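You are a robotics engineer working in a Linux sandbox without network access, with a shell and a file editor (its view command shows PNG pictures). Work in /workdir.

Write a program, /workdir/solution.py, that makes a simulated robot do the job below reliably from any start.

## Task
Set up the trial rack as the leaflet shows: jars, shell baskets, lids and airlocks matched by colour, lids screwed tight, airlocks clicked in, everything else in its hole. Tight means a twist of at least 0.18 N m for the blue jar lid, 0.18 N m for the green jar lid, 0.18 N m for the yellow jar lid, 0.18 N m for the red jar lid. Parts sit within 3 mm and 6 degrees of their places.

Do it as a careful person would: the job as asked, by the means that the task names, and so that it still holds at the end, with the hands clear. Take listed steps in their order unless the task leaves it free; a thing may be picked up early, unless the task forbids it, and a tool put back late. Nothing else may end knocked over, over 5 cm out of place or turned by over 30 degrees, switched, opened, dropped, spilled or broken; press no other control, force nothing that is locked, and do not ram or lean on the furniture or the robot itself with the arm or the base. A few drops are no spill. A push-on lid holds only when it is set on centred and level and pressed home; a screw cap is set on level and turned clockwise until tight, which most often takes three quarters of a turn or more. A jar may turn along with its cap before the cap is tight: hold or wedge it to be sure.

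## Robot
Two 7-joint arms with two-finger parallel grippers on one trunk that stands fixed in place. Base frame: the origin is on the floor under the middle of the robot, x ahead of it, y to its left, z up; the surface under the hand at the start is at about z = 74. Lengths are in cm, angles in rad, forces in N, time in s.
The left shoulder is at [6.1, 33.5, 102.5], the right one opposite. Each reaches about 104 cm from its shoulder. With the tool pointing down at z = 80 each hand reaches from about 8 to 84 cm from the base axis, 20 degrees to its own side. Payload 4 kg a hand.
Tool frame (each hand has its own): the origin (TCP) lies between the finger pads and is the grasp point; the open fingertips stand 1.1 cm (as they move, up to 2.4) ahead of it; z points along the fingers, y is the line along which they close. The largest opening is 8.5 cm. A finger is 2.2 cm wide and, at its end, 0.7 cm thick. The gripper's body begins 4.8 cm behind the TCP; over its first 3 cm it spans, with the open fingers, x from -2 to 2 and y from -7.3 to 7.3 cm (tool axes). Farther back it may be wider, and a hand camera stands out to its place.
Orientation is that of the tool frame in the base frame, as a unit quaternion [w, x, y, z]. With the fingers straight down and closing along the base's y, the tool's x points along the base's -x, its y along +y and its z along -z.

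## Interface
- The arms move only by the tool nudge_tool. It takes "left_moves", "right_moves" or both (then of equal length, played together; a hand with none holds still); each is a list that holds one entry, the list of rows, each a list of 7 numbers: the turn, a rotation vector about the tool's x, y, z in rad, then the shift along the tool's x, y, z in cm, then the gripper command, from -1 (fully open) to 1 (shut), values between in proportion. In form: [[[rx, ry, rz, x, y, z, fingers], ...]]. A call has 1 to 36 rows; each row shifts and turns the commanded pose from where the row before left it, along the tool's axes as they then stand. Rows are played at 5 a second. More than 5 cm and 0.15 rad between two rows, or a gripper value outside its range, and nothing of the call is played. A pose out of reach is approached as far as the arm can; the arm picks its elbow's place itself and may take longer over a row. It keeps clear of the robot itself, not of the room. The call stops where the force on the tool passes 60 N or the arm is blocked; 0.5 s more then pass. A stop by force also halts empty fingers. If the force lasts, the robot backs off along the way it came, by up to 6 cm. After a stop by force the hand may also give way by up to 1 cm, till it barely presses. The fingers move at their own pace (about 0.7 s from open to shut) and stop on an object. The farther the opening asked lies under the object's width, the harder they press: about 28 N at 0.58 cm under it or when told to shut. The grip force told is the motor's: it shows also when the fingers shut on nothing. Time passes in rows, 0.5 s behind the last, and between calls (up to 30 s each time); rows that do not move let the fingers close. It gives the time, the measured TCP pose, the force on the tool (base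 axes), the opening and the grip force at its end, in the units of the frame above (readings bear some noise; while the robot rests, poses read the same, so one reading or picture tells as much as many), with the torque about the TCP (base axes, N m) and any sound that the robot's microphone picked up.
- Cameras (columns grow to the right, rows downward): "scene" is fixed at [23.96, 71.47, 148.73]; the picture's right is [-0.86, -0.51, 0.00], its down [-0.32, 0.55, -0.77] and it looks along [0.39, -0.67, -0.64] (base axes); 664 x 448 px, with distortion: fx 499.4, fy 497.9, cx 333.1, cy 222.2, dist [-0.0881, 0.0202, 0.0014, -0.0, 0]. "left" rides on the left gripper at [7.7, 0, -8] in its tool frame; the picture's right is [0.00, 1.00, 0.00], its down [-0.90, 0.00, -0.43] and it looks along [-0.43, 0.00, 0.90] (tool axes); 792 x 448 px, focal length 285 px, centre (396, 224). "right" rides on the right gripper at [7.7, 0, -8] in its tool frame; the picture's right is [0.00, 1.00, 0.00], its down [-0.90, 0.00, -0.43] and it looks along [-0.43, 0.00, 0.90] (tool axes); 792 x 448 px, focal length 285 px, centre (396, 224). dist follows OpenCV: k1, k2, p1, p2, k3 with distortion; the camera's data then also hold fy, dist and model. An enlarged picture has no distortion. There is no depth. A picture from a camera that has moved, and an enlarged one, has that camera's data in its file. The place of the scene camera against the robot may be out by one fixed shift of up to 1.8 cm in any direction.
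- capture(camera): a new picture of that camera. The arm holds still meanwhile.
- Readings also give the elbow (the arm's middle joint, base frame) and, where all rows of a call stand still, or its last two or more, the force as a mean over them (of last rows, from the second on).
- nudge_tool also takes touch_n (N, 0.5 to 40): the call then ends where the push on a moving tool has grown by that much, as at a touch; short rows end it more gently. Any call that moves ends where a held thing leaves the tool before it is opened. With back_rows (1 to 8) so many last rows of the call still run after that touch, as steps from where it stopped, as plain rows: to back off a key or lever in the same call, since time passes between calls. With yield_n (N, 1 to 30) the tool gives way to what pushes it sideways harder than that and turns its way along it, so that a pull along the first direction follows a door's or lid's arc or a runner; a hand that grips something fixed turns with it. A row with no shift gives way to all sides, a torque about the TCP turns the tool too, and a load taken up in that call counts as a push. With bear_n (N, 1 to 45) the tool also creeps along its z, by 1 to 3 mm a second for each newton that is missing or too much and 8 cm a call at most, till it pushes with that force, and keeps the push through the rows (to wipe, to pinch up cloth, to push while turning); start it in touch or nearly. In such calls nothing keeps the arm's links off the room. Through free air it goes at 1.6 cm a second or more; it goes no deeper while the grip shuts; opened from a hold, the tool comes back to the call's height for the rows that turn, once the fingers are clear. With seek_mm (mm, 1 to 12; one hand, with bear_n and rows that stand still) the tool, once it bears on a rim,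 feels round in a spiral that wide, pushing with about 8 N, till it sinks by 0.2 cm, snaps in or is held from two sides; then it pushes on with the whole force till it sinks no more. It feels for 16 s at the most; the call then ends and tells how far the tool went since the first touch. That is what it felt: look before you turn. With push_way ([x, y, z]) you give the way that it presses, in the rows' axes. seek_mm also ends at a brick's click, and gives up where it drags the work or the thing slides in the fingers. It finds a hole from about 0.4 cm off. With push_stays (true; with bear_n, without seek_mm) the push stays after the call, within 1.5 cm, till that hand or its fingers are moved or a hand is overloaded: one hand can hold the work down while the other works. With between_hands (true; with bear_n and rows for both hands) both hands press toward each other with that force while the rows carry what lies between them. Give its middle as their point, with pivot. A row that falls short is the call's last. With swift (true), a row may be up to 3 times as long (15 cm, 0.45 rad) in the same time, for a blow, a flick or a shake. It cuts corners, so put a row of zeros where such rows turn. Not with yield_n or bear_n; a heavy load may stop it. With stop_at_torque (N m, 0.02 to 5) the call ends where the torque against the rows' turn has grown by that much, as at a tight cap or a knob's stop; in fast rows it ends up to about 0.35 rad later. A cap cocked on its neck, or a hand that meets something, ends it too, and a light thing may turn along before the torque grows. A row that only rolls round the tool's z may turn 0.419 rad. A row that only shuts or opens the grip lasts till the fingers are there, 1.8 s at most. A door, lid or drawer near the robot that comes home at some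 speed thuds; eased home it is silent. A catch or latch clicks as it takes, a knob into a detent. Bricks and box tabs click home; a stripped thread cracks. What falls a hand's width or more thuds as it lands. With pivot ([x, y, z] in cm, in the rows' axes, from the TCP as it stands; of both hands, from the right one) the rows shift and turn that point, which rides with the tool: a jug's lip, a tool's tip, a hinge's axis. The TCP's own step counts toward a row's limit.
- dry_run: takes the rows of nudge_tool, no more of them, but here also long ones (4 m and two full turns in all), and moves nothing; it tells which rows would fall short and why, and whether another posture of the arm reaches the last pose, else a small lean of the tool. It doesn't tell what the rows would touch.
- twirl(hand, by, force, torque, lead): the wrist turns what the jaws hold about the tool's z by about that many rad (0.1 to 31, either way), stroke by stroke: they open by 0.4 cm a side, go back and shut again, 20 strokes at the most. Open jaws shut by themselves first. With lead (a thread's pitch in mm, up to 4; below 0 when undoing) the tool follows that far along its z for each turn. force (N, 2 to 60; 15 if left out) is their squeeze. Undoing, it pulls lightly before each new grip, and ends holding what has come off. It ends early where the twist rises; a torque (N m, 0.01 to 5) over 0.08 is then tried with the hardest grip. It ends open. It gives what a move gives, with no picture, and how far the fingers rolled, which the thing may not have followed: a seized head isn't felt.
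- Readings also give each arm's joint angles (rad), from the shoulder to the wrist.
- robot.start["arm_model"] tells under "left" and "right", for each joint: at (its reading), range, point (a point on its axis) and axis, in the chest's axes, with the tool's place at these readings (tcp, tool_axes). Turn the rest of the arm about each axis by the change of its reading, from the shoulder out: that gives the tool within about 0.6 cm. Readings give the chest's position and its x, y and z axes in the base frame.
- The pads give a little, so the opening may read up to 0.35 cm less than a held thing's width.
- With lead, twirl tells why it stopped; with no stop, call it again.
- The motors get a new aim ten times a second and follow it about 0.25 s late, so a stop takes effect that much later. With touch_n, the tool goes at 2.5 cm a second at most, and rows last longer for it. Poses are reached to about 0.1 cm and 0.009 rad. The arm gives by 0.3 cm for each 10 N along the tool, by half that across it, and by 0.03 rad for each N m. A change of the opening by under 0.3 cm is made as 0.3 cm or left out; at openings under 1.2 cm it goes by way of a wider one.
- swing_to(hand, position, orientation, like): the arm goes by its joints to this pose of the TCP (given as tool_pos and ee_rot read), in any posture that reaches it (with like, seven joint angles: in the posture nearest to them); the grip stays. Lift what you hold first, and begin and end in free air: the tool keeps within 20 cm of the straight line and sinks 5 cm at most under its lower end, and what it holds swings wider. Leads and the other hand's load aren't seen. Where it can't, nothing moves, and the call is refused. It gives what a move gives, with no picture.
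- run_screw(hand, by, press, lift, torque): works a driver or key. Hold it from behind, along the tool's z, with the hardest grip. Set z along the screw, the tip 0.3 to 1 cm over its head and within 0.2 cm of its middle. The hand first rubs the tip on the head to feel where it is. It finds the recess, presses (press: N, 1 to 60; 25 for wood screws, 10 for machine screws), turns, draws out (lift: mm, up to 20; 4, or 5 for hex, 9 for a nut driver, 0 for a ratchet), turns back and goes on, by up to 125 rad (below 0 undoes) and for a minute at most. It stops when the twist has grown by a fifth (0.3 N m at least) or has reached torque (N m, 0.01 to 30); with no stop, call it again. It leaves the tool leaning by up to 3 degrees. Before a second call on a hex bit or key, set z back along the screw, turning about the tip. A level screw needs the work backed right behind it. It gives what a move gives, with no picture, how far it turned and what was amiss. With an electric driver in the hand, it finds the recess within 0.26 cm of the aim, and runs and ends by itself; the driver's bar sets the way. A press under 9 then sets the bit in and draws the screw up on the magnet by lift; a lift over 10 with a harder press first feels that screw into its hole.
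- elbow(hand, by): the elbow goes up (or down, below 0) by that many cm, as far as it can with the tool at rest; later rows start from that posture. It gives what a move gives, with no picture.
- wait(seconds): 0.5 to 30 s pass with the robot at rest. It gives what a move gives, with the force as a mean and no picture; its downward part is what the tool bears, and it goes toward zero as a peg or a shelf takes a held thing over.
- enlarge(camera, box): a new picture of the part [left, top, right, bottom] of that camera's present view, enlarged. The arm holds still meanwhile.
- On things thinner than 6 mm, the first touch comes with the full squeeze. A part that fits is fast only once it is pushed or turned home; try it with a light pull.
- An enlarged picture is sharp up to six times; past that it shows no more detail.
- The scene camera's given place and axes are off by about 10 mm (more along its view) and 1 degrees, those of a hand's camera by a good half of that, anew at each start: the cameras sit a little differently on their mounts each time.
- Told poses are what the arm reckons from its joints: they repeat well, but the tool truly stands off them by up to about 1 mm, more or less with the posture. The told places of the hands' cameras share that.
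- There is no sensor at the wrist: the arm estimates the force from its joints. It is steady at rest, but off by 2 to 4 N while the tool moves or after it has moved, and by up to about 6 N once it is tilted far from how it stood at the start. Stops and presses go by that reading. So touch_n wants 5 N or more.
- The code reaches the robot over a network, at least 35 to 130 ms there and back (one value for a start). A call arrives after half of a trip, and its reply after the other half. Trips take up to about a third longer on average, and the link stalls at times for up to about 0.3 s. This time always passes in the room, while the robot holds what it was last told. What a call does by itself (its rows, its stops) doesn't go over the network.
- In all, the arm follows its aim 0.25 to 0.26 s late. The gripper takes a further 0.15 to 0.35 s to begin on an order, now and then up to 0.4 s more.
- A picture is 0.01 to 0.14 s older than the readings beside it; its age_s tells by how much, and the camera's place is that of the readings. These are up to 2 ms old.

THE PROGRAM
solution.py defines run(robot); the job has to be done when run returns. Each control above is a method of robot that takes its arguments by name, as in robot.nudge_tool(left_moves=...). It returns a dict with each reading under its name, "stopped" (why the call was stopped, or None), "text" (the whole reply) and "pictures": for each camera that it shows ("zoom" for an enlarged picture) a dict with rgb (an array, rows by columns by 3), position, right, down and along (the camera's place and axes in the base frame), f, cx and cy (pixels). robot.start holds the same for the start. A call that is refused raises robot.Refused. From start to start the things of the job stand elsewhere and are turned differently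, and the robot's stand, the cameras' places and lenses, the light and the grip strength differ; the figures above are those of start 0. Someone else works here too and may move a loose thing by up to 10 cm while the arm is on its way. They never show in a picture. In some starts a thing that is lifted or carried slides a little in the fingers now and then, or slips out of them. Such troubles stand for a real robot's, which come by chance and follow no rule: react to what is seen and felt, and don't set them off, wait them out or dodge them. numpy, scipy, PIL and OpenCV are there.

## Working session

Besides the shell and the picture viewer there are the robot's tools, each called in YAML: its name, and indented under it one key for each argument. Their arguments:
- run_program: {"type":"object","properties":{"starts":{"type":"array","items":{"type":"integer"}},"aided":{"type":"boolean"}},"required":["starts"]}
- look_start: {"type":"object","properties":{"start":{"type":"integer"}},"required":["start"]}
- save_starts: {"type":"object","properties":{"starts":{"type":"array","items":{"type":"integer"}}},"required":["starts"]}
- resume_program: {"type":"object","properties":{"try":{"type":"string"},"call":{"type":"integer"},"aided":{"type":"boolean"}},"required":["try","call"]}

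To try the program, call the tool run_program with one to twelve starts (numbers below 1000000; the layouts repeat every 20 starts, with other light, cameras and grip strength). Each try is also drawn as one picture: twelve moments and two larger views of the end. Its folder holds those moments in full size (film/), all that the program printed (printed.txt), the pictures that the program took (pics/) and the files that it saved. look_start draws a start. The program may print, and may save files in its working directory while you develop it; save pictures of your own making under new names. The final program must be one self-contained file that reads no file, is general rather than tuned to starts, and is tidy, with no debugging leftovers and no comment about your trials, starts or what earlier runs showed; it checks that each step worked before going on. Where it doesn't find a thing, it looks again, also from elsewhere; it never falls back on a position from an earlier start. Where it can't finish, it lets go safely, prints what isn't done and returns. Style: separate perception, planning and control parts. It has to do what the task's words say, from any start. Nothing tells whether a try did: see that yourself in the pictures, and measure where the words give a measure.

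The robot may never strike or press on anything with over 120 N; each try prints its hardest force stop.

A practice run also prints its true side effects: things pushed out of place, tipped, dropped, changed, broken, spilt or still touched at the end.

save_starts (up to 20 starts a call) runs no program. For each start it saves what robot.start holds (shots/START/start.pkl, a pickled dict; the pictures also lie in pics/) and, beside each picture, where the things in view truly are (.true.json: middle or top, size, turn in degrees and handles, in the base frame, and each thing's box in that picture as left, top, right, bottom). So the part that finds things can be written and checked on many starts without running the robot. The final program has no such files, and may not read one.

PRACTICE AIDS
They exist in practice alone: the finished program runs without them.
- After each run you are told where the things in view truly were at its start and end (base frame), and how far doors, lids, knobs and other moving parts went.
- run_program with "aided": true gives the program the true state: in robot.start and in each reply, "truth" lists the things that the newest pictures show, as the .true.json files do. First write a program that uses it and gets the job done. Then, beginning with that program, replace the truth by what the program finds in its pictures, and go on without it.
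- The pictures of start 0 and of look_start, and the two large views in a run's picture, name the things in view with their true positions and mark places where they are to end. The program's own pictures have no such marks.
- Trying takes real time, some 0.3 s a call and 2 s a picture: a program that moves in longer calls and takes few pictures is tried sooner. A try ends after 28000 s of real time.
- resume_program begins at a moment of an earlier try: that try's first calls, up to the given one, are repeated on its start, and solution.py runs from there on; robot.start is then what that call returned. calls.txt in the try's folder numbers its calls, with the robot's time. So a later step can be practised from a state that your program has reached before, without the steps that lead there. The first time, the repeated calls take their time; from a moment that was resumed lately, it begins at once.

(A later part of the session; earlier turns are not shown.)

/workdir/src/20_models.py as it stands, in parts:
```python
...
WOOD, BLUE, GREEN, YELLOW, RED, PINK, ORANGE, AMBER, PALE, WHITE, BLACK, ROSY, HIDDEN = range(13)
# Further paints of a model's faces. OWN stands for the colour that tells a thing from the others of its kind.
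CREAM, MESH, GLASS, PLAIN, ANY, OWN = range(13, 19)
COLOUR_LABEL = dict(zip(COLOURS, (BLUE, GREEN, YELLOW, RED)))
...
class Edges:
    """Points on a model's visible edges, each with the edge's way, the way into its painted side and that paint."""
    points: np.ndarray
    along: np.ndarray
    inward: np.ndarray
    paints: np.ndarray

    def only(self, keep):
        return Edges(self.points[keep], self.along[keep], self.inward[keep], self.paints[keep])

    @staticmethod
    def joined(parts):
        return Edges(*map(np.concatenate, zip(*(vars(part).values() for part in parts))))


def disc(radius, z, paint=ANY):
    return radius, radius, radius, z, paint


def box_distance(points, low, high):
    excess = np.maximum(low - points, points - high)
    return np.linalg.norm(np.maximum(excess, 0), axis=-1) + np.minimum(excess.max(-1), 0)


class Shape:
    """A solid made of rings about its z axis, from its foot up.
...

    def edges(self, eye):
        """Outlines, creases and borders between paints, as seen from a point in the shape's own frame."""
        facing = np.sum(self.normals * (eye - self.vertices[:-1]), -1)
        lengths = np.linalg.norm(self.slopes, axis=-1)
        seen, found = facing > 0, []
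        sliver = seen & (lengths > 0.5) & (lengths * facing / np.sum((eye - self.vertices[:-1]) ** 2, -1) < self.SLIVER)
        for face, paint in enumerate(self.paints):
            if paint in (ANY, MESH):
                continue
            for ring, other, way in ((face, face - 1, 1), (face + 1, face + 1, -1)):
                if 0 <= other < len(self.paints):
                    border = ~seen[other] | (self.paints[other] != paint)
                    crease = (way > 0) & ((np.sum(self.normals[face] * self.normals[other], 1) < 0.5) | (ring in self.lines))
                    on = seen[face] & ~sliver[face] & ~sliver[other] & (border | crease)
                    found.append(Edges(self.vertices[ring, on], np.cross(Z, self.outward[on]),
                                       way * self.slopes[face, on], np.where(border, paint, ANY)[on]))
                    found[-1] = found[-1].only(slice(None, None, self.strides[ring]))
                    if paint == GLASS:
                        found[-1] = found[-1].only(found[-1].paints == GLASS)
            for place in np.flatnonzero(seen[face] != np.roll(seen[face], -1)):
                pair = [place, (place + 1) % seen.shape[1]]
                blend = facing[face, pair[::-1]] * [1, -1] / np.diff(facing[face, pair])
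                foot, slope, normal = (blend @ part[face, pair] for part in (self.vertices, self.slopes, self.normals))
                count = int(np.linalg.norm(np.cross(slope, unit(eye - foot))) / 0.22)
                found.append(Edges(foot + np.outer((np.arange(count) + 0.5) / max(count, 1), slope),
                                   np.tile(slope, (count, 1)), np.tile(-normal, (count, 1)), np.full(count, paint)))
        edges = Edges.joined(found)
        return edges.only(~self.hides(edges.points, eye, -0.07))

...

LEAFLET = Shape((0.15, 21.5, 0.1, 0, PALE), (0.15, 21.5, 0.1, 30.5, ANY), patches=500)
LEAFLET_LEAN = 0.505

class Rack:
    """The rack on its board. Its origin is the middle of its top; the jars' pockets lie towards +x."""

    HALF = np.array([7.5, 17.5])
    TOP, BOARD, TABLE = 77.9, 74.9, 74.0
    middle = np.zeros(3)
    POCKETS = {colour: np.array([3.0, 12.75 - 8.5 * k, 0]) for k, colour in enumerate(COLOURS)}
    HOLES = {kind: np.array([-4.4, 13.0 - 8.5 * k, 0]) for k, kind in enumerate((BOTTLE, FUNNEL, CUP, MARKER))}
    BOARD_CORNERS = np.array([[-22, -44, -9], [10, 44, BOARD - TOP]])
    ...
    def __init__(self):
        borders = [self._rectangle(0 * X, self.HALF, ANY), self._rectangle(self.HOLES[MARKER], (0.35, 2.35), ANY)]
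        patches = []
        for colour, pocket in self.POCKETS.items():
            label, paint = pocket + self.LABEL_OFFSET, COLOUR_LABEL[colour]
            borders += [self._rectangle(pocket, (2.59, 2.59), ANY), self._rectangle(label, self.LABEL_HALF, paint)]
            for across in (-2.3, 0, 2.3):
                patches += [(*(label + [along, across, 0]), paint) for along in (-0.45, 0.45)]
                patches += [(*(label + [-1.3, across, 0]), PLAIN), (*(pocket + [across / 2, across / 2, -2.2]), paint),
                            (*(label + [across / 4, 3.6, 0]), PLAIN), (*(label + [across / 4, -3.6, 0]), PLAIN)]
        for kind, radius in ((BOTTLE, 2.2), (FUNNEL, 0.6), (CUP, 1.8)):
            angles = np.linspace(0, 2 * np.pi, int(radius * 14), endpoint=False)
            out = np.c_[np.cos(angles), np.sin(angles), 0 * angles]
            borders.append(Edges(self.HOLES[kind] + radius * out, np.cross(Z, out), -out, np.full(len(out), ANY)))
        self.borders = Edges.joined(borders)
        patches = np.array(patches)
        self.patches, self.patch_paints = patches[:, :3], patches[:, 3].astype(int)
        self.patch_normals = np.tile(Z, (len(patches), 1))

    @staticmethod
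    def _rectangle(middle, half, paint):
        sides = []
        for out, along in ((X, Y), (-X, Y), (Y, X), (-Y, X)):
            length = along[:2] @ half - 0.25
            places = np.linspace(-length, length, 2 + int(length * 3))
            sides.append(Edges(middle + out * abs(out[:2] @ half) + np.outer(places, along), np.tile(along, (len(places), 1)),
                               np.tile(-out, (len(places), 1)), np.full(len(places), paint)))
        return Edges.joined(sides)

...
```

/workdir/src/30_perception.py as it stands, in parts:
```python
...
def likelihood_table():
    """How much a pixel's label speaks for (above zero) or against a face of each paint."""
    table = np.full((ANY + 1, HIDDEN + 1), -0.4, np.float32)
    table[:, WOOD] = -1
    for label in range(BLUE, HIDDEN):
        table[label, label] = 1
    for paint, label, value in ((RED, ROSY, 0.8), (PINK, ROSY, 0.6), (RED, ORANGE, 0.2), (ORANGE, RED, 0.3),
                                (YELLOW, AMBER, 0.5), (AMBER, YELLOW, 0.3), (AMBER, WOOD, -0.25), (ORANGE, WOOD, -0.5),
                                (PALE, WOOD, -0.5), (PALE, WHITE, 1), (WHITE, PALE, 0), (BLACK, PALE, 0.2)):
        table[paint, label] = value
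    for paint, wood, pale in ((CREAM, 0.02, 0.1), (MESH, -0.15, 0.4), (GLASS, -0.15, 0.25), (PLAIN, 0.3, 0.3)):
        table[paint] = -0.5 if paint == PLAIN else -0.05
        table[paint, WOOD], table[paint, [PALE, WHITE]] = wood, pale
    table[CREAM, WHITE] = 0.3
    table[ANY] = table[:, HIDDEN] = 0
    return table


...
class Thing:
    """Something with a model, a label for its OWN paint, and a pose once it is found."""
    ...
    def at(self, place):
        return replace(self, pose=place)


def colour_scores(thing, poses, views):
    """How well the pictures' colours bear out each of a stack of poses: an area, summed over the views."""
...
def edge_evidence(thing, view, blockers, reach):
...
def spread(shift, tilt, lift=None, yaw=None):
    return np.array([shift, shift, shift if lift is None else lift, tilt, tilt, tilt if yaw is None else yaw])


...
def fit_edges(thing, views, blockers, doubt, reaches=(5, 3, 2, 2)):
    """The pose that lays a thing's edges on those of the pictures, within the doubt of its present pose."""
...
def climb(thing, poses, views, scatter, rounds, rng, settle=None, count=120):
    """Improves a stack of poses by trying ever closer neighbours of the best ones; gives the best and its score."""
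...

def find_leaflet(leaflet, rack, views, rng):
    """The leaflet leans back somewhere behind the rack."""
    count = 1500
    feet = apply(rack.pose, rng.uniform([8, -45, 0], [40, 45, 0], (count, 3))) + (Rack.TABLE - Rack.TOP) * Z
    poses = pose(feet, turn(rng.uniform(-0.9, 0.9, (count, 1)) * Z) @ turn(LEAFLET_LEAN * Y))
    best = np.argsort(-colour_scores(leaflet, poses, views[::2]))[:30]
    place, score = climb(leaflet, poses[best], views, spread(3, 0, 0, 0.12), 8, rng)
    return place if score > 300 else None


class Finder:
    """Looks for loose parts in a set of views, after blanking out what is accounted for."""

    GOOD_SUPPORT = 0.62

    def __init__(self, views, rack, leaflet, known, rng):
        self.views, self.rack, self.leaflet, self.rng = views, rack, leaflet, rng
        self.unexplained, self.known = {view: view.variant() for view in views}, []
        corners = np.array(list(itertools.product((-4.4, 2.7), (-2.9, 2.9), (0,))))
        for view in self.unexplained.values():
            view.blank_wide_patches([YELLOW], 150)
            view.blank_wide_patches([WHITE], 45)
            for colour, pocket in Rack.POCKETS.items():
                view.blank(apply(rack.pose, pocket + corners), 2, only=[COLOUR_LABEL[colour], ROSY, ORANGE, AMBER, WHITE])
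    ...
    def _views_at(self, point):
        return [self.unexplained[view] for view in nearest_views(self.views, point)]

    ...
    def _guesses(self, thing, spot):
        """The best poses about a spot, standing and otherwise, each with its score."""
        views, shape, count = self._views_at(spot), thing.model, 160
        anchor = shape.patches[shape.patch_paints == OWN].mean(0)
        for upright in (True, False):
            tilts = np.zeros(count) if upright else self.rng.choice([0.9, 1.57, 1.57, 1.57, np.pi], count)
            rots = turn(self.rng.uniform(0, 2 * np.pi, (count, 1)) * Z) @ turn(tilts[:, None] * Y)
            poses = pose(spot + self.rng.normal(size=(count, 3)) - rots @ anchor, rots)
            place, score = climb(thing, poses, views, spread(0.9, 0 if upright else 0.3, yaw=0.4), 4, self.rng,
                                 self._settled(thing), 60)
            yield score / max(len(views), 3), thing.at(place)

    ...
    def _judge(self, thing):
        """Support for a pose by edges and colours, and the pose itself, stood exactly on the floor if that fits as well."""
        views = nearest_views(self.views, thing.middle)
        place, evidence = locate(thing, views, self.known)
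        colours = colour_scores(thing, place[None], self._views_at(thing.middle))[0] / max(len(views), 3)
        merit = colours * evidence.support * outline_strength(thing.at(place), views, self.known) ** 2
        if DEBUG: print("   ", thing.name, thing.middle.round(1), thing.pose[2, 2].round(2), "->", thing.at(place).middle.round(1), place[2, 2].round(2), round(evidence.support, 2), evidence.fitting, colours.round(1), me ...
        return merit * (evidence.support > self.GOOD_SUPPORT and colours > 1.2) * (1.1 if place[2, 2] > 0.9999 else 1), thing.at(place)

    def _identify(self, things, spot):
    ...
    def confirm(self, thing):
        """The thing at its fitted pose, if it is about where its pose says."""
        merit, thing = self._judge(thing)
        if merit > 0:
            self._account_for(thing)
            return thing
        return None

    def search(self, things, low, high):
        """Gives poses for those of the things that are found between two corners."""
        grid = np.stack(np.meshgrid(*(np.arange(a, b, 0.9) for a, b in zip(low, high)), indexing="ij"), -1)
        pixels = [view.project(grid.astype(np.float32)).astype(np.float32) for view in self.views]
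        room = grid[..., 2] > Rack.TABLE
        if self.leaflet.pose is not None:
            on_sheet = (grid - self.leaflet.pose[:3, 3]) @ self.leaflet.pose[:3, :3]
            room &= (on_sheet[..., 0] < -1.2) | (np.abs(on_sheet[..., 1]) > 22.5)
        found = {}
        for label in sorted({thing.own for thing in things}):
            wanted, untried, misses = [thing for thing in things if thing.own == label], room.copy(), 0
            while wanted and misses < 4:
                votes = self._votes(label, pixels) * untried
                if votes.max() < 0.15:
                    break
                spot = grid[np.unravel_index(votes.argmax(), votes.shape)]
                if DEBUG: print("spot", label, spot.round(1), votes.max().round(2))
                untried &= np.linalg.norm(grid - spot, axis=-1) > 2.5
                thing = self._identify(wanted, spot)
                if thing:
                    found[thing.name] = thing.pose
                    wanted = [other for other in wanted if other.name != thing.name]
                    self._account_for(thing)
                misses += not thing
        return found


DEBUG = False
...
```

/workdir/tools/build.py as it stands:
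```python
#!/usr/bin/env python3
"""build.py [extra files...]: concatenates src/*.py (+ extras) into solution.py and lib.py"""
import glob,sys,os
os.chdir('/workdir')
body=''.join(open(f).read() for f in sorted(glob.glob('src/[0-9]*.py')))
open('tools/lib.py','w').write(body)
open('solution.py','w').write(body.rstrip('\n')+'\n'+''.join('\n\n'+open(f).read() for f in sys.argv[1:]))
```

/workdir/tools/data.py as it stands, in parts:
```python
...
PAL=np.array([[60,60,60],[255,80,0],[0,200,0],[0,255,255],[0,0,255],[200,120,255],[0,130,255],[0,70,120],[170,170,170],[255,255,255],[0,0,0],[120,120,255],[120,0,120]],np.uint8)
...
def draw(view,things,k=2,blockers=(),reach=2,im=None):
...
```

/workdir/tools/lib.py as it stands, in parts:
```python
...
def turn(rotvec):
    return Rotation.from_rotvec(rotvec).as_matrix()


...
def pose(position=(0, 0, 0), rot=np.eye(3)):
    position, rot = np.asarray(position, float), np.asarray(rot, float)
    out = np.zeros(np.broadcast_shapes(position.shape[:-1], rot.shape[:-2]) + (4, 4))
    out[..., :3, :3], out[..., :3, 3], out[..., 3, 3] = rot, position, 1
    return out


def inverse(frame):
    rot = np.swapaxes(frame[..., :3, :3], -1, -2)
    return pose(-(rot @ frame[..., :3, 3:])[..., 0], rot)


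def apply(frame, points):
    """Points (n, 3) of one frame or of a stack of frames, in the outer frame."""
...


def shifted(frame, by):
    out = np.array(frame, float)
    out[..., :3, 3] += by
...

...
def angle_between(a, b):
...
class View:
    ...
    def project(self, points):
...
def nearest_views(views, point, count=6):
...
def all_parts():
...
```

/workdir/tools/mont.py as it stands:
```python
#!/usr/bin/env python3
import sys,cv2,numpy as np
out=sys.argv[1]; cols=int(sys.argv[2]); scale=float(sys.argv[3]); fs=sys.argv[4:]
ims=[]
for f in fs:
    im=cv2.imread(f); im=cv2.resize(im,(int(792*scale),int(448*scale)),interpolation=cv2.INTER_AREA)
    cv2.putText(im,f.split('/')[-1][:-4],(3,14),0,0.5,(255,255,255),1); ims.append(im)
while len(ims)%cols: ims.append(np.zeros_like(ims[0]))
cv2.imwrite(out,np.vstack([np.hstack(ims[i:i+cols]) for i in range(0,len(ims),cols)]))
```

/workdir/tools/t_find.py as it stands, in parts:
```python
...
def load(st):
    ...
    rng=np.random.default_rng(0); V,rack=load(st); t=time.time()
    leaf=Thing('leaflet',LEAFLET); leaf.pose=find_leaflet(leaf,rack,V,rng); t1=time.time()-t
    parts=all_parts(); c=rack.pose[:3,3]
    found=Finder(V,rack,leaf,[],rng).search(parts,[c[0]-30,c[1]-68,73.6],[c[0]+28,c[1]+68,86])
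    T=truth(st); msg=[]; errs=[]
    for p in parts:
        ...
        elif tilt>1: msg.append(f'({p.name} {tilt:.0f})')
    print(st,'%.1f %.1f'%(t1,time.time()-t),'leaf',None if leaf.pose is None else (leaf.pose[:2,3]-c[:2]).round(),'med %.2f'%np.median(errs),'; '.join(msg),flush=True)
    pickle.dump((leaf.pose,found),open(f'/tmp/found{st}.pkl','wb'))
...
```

View /tmp/a.png

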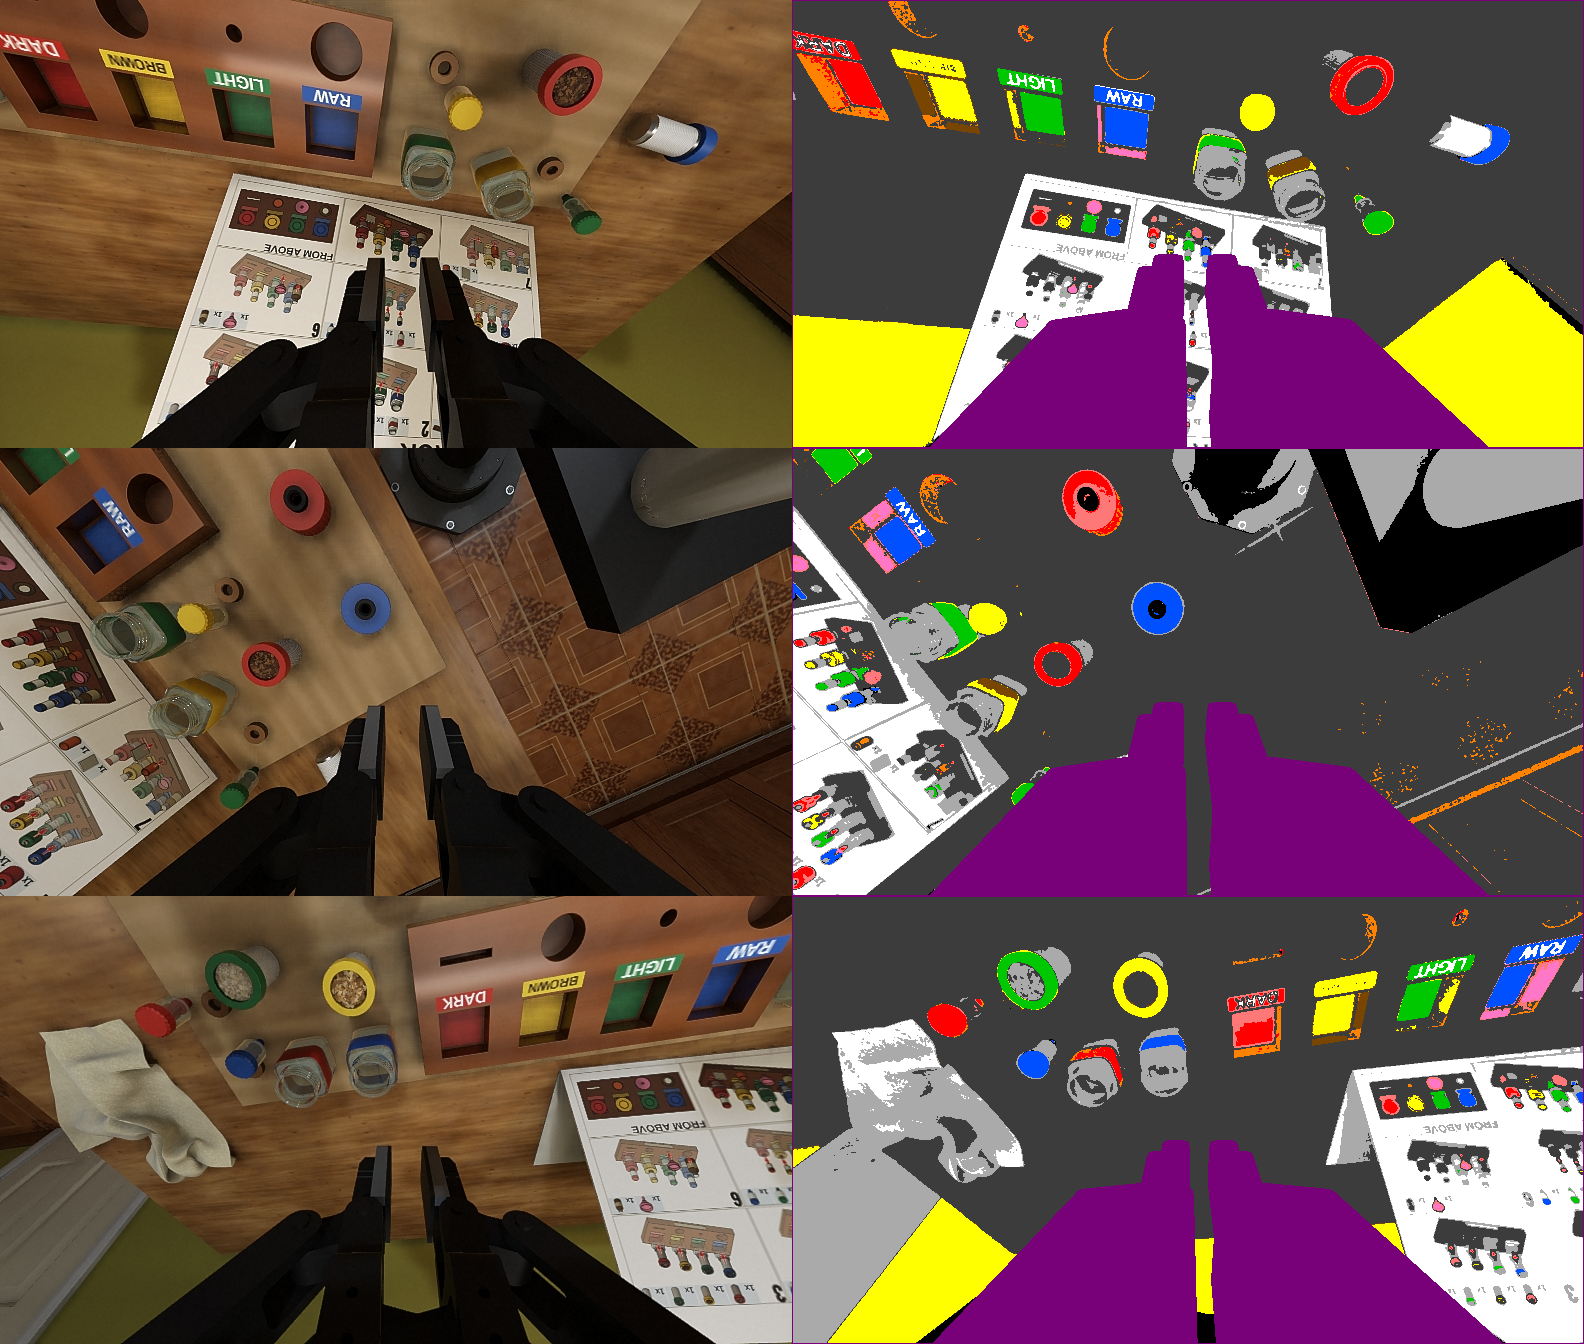

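```bash
cd /workdir && python3 - <<'E'
p='src/20_models.py'; s=open(p).read()
s=s.replace("CREAM, MESH, GLASS, PLAIN, ANY, OWN = range(13, 19)","CREAM, MESH, GLASS, PLAIN, NOT_WHITE, ANY, OWN = range(13, 20)")
a=s.index("LEAFLET = Shape("); b=s.index("class Rack:")
s=s[:a]+'''
class Leaflet:
    """The leaflet's front, which leans back. Its origin is the middle of its foot; it faces -x."""

    HALF_WIDTH, HEIGHT, LEAN = 21.5, 30.5, 0.505
    middle = np.array([0, 0, 4.0])

    def __init__(self):
        across, up = (part.ravel() for part in np.meshgrid(np.arange(-25, 25.1, 2.0), np.arange(-3, 30, 2.0)))
        inside = (np.abs(across) < self.HALF_WIDTH) & (up > 0)
        self.patches, self.patch_paints = np.c_[0 * up, across, up], np.where(inside, PALE, NOT_WHITE)
        self.patch_normals = np.outer(np.where(inside, 4.0, 10.0), -X)
        front = Edges.rectangle(0 * X, (self.HEIGHT / 2, self.HALF_WIDTH), PALE)
        upright = turn(np.pi / 2 * Y).T
        self.borders = Edges(front.points @ upright + self.HEIGHT / 2 * Z, front.along @ upright, front.inward @ upright,
                             front.paints)

    def edges(self, eye):
        return self.borders

    def distance(self, points):
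        """From the leaflet and the prop behind it."""
        return box_distance(points, np.array([0, -self.HALF_WIDTH, -20]), np.array([25, self.HALF_WIDTH, self.HEIGHT]))


'''+s[b:]
a=s.index("    @staticmethod\n    def _rectangle"); b=s.index("    def edges(self, eye):\n        return self.borders\n\n    @classmethod")
rect=s[a:b]; s=s[:a]+s[b:]
s=s.replace("self._rectangle(","Edges.rectangle(")
s=s.replace("\n\ndef disc(", "\n"+rect.replace("_rectangle(middle, half, paint):","rectangle(middle, half, paint):\n        \"\"\"The sides of a level rectangle, given by its middle and half its size.\"\"\"").rstrip()+"\n\n\ndef disc(")
open(p,'w').write(s)
p='src/30_perception.py'; s=open(p).read()
s=s.replace("    table[CREAM, WHITE] = 0.3\n","    table[CREAM, WHITE] = 0.3\n    table[NOT_WHITE] = 0\n    table[NOT_WHITE, [PALE, WHITE]] = -0.4, -1\n")
a=s.index("def find_leaflet("); b=s.index("class Finder:")
s=s[:a]+'''def find_leaflet(leaflet, rack, views, rng):
    """The leaflet stands somewhere behind the rack."""
    count = 2000
    feet = apply(rack.pose, rng.uniform([8, -45, 0], [40, 45, 0], (count, 3))) + (Rack.TABLE - Rack.TOP) * Z
    poses = pose(feet, turn(rng.uniform(-0.9, 0.9, (count, 1)) * Z) @ turn(Leaflet.LEAN * Y))
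    best = np.argsort(-colour_scores(leaflet, poses, views[::2]))[:30]
    place, score = climb(leaflet, poses[best], views, spread(3, 0, 0, 0.12), 8, rng)
    if DEBUG: print("leaflet", score, place[:3, 3])
    return fit_edges(leaflet.at(place), views, [], spread(1.0, 0.02, 0.1), (8, 6, 4, 3))[0] if score > 300 else None


'''+s[b:]
s=s.replace('''            on_sheet = (grid - self.leaflet.pose[:3, 3]) @ self.leaflet.pose[:3, :3]
            room &= (on_sheet[..., 0] < -1.2) | (np.abs(on_sheet[..., 1]) > 22.5)
''','''            room &= self.leaflet.model.distance(apply(inverse(self.leaflet.pose), grid)) > 1.8
''')
s=s.replace("    GOOD_SUPPORT = 0.62\n\n","")
s=s.replace('''        return merit * (evidence.support > self.GOOD_SUPPORT and colours > 1.2) * (1.1 if place[2, 2] > 0.9999 else 1), thing.at(place)
''','''        likely = np.interp(angle_between(place[:3, 2], Z), [0, 0.02, 0.35, 0.6, 1.1, 1.35, 1.9, np.pi], [1.15, 1, 1, 0.6, 0.6, 1, 1, 0.85])
        return merit * likely * (evidence.support > 0.68 and merit > 0.45), thing.at(place)
''')
open(p,'w').write(s)
p='tools/t_find.py'; s=open(p).read()
s=s.replace("Thing('leaflet',LEAFLET)","Thing('leaflet',Leaflet())")
s=s.replace("    found=Finder(V,rack,leaf,[],rng).search(parts,[c[0]-30,c[1]-68,73.6],[c[0]+28,c[1]+68,86])\n","    F=Finder(V,rack,leaf,[],rng); mk=F.confirm(parts[-2].at(shifted(rack.pose,rack.pose[:3,:3]@Rack.MARKER_STAND)))\n    found=F.search([p for p in parts if p.name!='marker' or not mk],[c[0]-30,c[1]-68,73.6],[c[0]+28,c[1]+68,86])\n    if mk: found['marker']=mk.pose\n")
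s=s.replace("(leaf.pose[:2,3]-c[:2]).round(),","((leaf.pose[:3,3]-c*[1,1,0]).round(1).tolist(),round(np.arccos(leaf.pose[2,2]),3).item(),round(float(sum([edge_evidence(leaf,v,[],3) for v in V[1:]],edge_evidence(leaf,V[0],[],3)).support),2)),")
open(p,'w').write(s)
E
python3 tools/build.py; cd tools; export OMP_NUM_THREADS=1; (python3 t_find.py $(seq 20 29) > /tmp/o1 2>&1 & python3 t_find.py $(seq 30 39) > /tmp/o2 2>&1; wait); cat /tmp/o1 /tmp/o2
```

```text
20 0.9 14.2 leaf ([18.5, 23.5, 74.2], 0.544, 0.78) med 0.05 
21 0.7 13.4 leaf ([21.0, 11.6, 74.9], 0.5, 0.77) med 0.07 
22 0.7 14.0 leaf ([16.2, 13.1, 74.2], 0.541, 0.7) med 0.10 
23 0.7 14.7 leaf ([18.0, 22.6, 74.1], 0.541, 0.7) med 0.11 (red airlock 81)
24 0.7 14.6 leaf ([18.8, 19.1, 74.2], 0.545, 0.71) med 0.14 
25 0.6 13.8 leaf ([21.8, 21.1, 74.1], 0.52, 0.74) med 0.07 
26 0.6 11.1 leaf ([13.1, 21.1, 74.0], 0.533, 0.62) med 0.11 
27 0.5 9.9 leaf ([17.4, 27.9, 74.0], 0.527, 0.75) med 0.09 
28 0.5 9.1 leaf ([18.0, 14.4, 74.3], 0.542, 0.74) med 0.10 
29 0.5 9.2 leaf ([20.3, 11.0, 74.3], 0.531, 0.78) med 0.08 
30 0.8 13.0 leaf ([21.4, 19.0, 74.5], 0.525, 0.83) med 0.13 yellow jar e[ 0.2 -0.1  0. ] tilt 0/0 dyaw -0; green airlock e[ 0.2 -0.1  0. ] tilt 0/0 dyaw 0
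31 0.8 14.8 leaf ([23.0, 16.8, 74.1], 0.537, 0.77) med 0.15 blue basket e[-0.2  0.  -0. ] tilt 0/0 dyaw 0; green airlock e[-0.3  0.   0. ] tilt 0/0 dyaw 0
32 0.8 16.7 leaf ([20.3, 12.4, 74.1], 0.53, 0.86) med 0.11 
33 0.8 14.7 leaf ([22.9, 12.6, 74.2], 0.53, 0.73) med 0.15 (red airlock 89)
34 0.8 14.1 leaf ([22.9, 12.2, 74.1], 0.532, 0.87) med 0.06 
35 0.7 14.4 leaf ([21.3, 23.2, 74.2], 0.507, 0.78) med 0.11 green airlock e[0.  0.1 0.3] tilt 89/88 dyaw 0
36 0.6 11.5 leaf ([20.3, 26.0, 74.0], 0.533, 0.66) med 0.09 (red lid 18)
37 0.6 9.5 leaf ([21.9, 9.5, 74.2], 0.527, 0.8) med 0.08 
38 0.5 9.6 leaf ([21.2, 26.1, 74.1], 0.531, 0.85) med 0.07 red airlock MISSING
39 0.5 9.3 leaf ([19.4, 13.6, 74.3], 0.54, 0.73) med 0.06 
```

```bash
cd /workdir/tools; export OMP_NUM_THREADS=1; DEBUG=1 python3 t_find.py 38 | awk '/^spot 4/{p=1} /^spot [567]/{p=0} p' | cut -c1-170; cat > t_ov.py <<'E'
from t_find import *
ims=[]
for a in sys.argv[1:]:
    st,i=map(int,a.split(':')); V,rack=load(st); lp,found=pickle.load(open(f'/tmp/found{st}.pkl','rb'))
    P=[p.at(found[p.name]) for p in all_parts() if p.name in found]
    ims.append(draw(V[i],P+[Thing('l',Leaflet(),pose=lp)],1,blockers=P))
cv2.imwrite('/tmp/a.png',np.vstack([np.hstack(ims[i:i+2]) for i in range(0,len(ims),2)]))
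E
python3 t_ov.py 21:1 21:3 26:1 26:2 38:7 38:8
```

```text
spot 4 [57.1 17.  76.3] 0.88
    red lid [58.  17.6 76.8] 1.0 -> [58.  17.6 76.8] 1.0 0.95 471 16.1 9.36
    red lid [58.  17.6 76.1] -1.0 -> [58.  17.6 76.1] -1.0 0.92 336 14.2 8.16
spot 4 [ 79.6 -34.3  78.1] 0.84
    red jar [ 81.3 -34.7  78.5] 0.97 -> [ 81.3 -34.7  78.5] 0.97 0.93 303 10.8 4.58
    red jar [ 81.3 -34.7  78.4] 0.97 -> [ 81.3 -34.7  78.5] 0.97 0.93 300 11.2 4.72
    red basket [ 82.2 -34.5  80.2] -0.57 -> [ 82.1 -34.4  80.4] -0.59 0.56 132 7.9 0.45
spot 4 [64.3 25.1 80.8] 0.72
    red basket [65.1 26.1 78.4] 1.0 -> [65.  26.  78.5] 1.0 0.98 563 5.0 4.28
    red basket [65.3 27.5 78.6] 0.87 -> [65.3 27.5 78.6] 0.87 0.68 354 5.0 0.9
spot 4 [46.3 -0.1 77.2] 0.72
spot 4 [ 69.7 -48.7  76.3] 0.71
spot 4 [45.4  1.7 75.4] 0.69
spot 4 [ 70.6 -54.1  76.3] 0.69
    red airlock [ 69.9 -55.5  78.8] -0.9 -> [ 69.9 -55.6  78.8] -0.91 0.58 194 0.9 0.02
```

View /tmp/a.png

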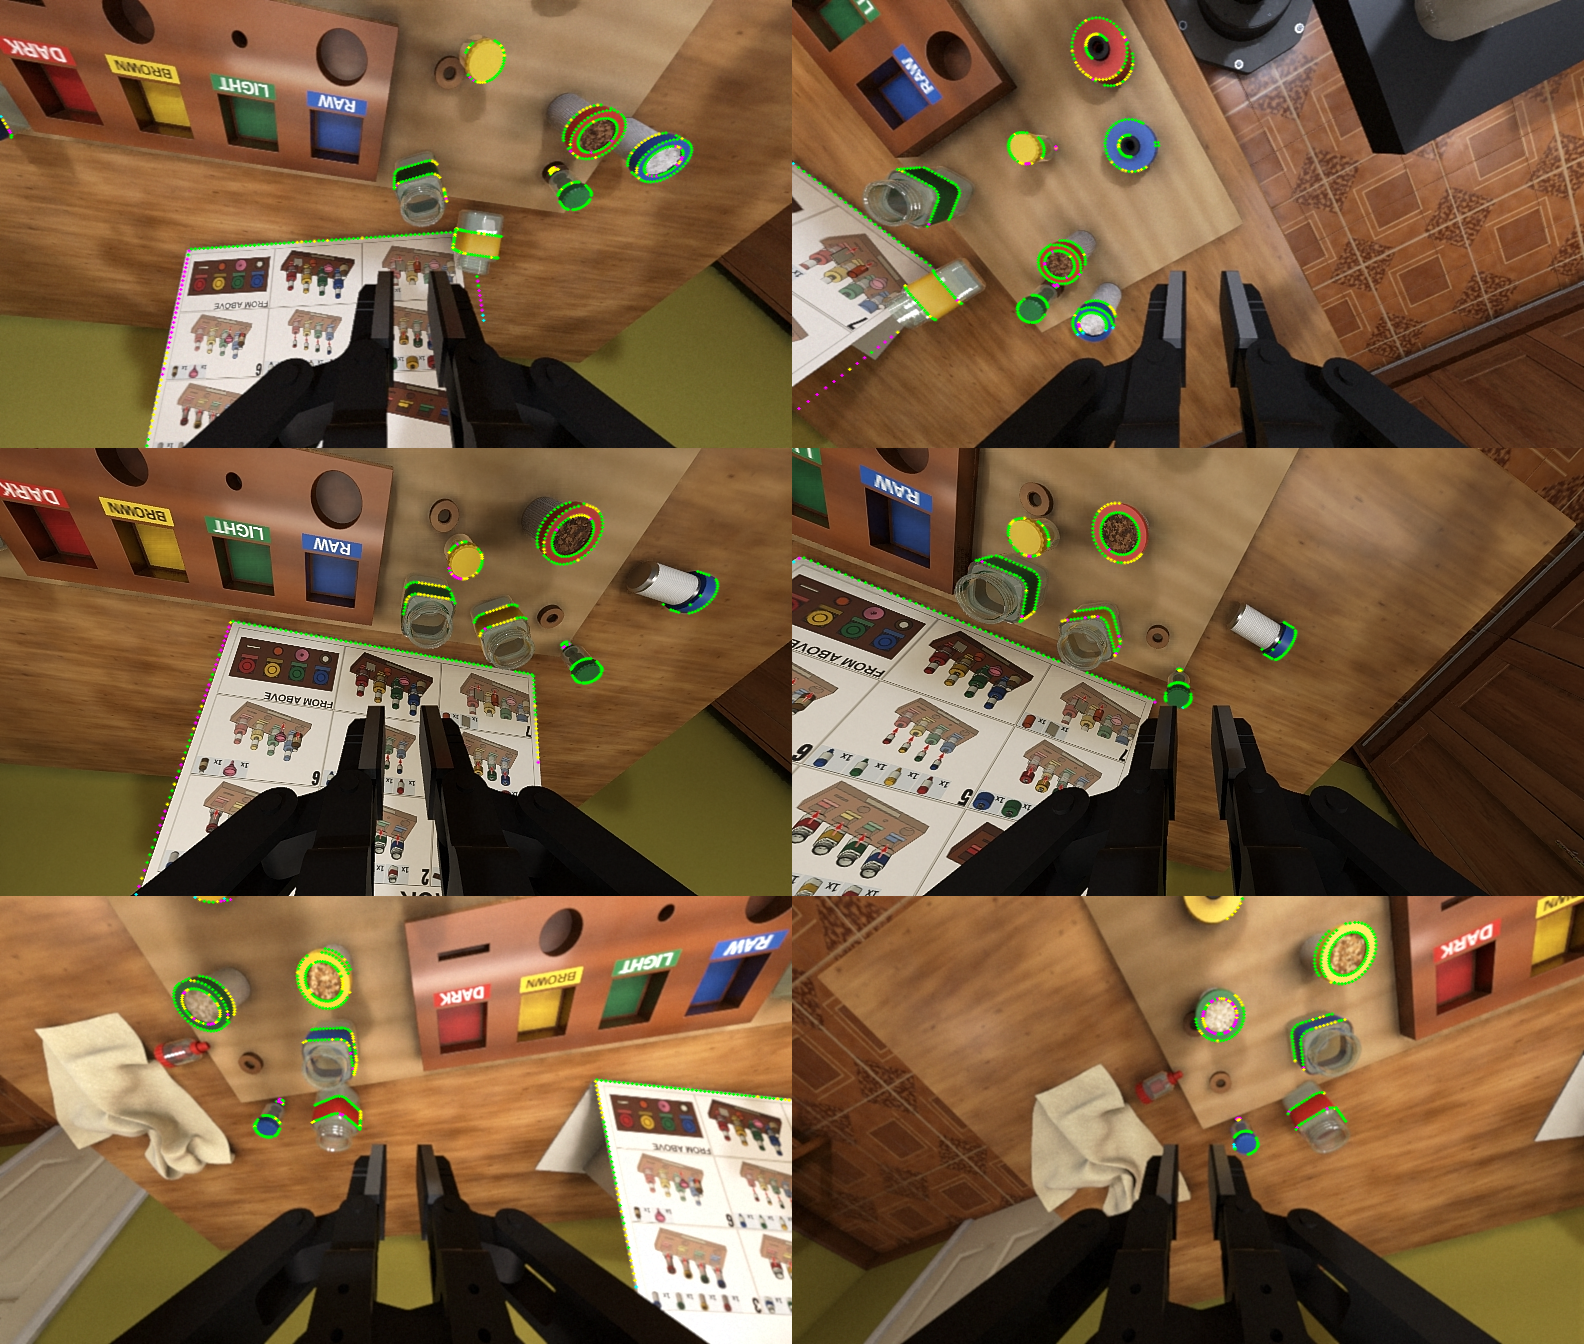

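```bash
cd /workdir/tools; export OMP_NUM_THREADS=1; cat > t_mk.py <<'E'
from t_find import *
rows=[]
for st,n,c in ((38,None,[70,-50,76]),(23,'red airlock',0),(33,'red airlock',0),(34,'blue airlock',0),(35,'green airlock',0)):
    V,rack=load(st); a=[];b=[]
    if n: c=apply(pickle.load(open(f'/tmp/found{st}.pkl','rb'))[1][n],[[0,0,3]])[0]
    c=np.array(c,float)
    for v in nearest_views(V,c,6):
        p=v.project(c).round().astype(int); w=42
        f=lambda im: cv2.resize(cv2.copyMakeBorder(im,w,w,w,w,0)[p[1]:p[1]+2*w,p[0]:p[0]+2*w],None,fx=2,fy=2,interpolation=cv2.INTER_NEAREST)
        a+=[f(v.rgb[:,:,::-1].copy()),f(PAL[v.labels])]
    while len(a)<10: a.append(0*a[0])
    rows+=[np.hstack(a[:10])]
cv2.imwrite('/tmp/a.png',np.vstack(rows))
E
python3 t_mk.py
```

```text
(no output)
```

View /tmp/a.png

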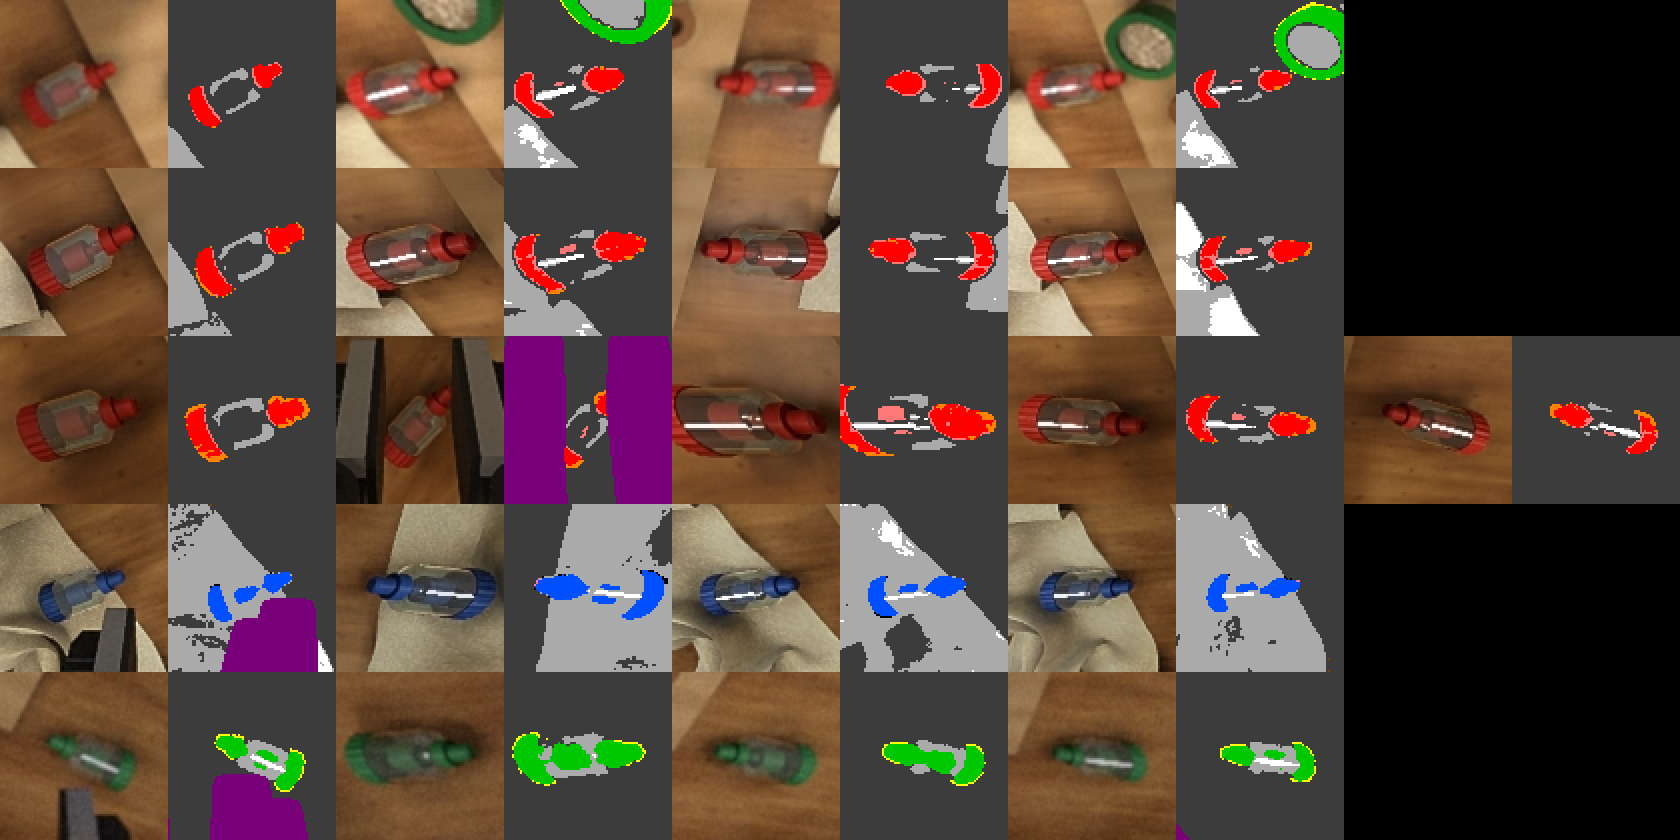

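```bash
cd /workdir && python3 - <<'E'
p='src/20_models.py'; s=open(p).read()
s=s.replace("HALF_WIDTH, HEIGHT, LEAN = 21.5, 30.5, 0.505","HALF_WIDTH, HEIGHT, LEAN = 21.2, 30.2, 0.53")
open(p,'w').write(s)
p='src/30_perception.py'; s=open(p).read()
s=s.replace('''        views, shape, count = self._views_at(spot), thing.model, 160
''','''        views, shape = self._views_at(spot), thing.model
''')
s=s.replace("        for upright in (True, False):\n","        for upright, count in ((True, 200), (False, 900)):\n")
s=s.replace("[0.9, 1.57, 1.57, 1.57, np.pi]","[0.9, 1.45, 1.57, 1.57, 1.57, np.pi]")
s=s.replace("misses < 4","misses < 5")
open(p,'w').write(s)
E
python3 tools/build.py; cd tools; export OMP_NUM_THREADS=1; (python3 t_find.py $(seq 20 29) > /tmp/o1 2>&1 & python3 t_find.py $(seq 30 39) > /tmp/o2 2>&1; wait); cat /tmp/o1 /tmp/o2; cd ..; python3 tools/mont.py /tmp/a.png 2 1 runs/006_start0/pics/{012_left,031_right,048_right,071_left,087_left,103_left,121_right,136_right}.png
```

```text
20 0.5 11.5 leaf ([18.3, 23.2, 74.5], 0.533, 0.85) med 0.05 
21 0.5 11.9 leaf ([21.1, 11.5, 74.9], 0.491, 0.75) med 0.08 
22 0.5 12.6 leaf ([16.0, 13.3, 74.4], 0.527, 0.85) med 0.10 
23 0.5 11.7 leaf ([17.8, 22.6, 74.4], 0.528, 0.94) med 0.10 (red airlock 89)
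24 0.5 11.9 leaf ([18.7, 19.2, 74.4], 0.523, 0.91) med 0.14 
25 0.5 12.0 leaf ([21.5, 21.0, 74.5], 0.523, 0.94) med 0.07 
26 0.5 12.3 leaf ([12.9, 21.3, 74.3], 0.523, 0.83) med 0.11 
27 0.5 11.4 leaf ([17.1, 27.7, 74.4], 0.528, 0.96) med 0.09 
28 0.5 11.7 leaf ([17.8, 14.7, 74.4], 0.523, 0.89) med 0.10 
29 0.6 13.0 leaf ([20.2, 11.2, 74.5], 0.526, 0.92) med 0.08 
30 0.6 11.6 leaf ([21.2, 18.8, 74.6], 0.519, 0.88) med 0.11 yellow jar e[ 0.2 -0.1  0. ] tilt 0/0 dyaw -0; green airlock e[ 0.2 -0.1  0. ] tilt 0/0 dyaw 0
31 0.5 11.4 leaf ([22.5, 17.2, 74.6], 0.538, 0.91) med 0.15 blue basket e[-0.2  0.  -0. ] tilt 0/0 dyaw 0; green airlock e[-0.3  0.   0. ] tilt 0/0 dyaw 0
32 0.8 15.5 leaf ([20.0, 12.6, 74.3], 0.521, 0.91) med 0.11 
33 0.6 12.0 leaf ([22.6, 12.7, 74.5], 0.523, 0.92) med 0.15 (red airlock 90)
34 0.6 12.7 leaf ([22.7, 12.3, 74.3], 0.528, 0.91) med 0.07 (yellow airlock 3)
35 0.6 12.1 leaf ([21.0, 23.0, 74.5], 0.513, 0.89) med 0.11 green airlock e[0.  0.1 0.3] tilt 89/88 dyaw 0
36 0.7 11.9 leaf ([20.0, 26.0, 74.4], 0.526, 0.99) med 0.08 (red lid 18)
37 0.5 10.3 leaf ([21.6, 9.5, 74.4], 0.525, 0.8) med 0.09 
38 0.5 12.3 leaf ([20.9, 25.9, 74.4], 0.527, 0.96) med 0.06 red airlock MISSING
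39 0.5 12.4 leaf ([19.2, 13.9, 74.5], 0.524, 0.79) med 0.06 
```

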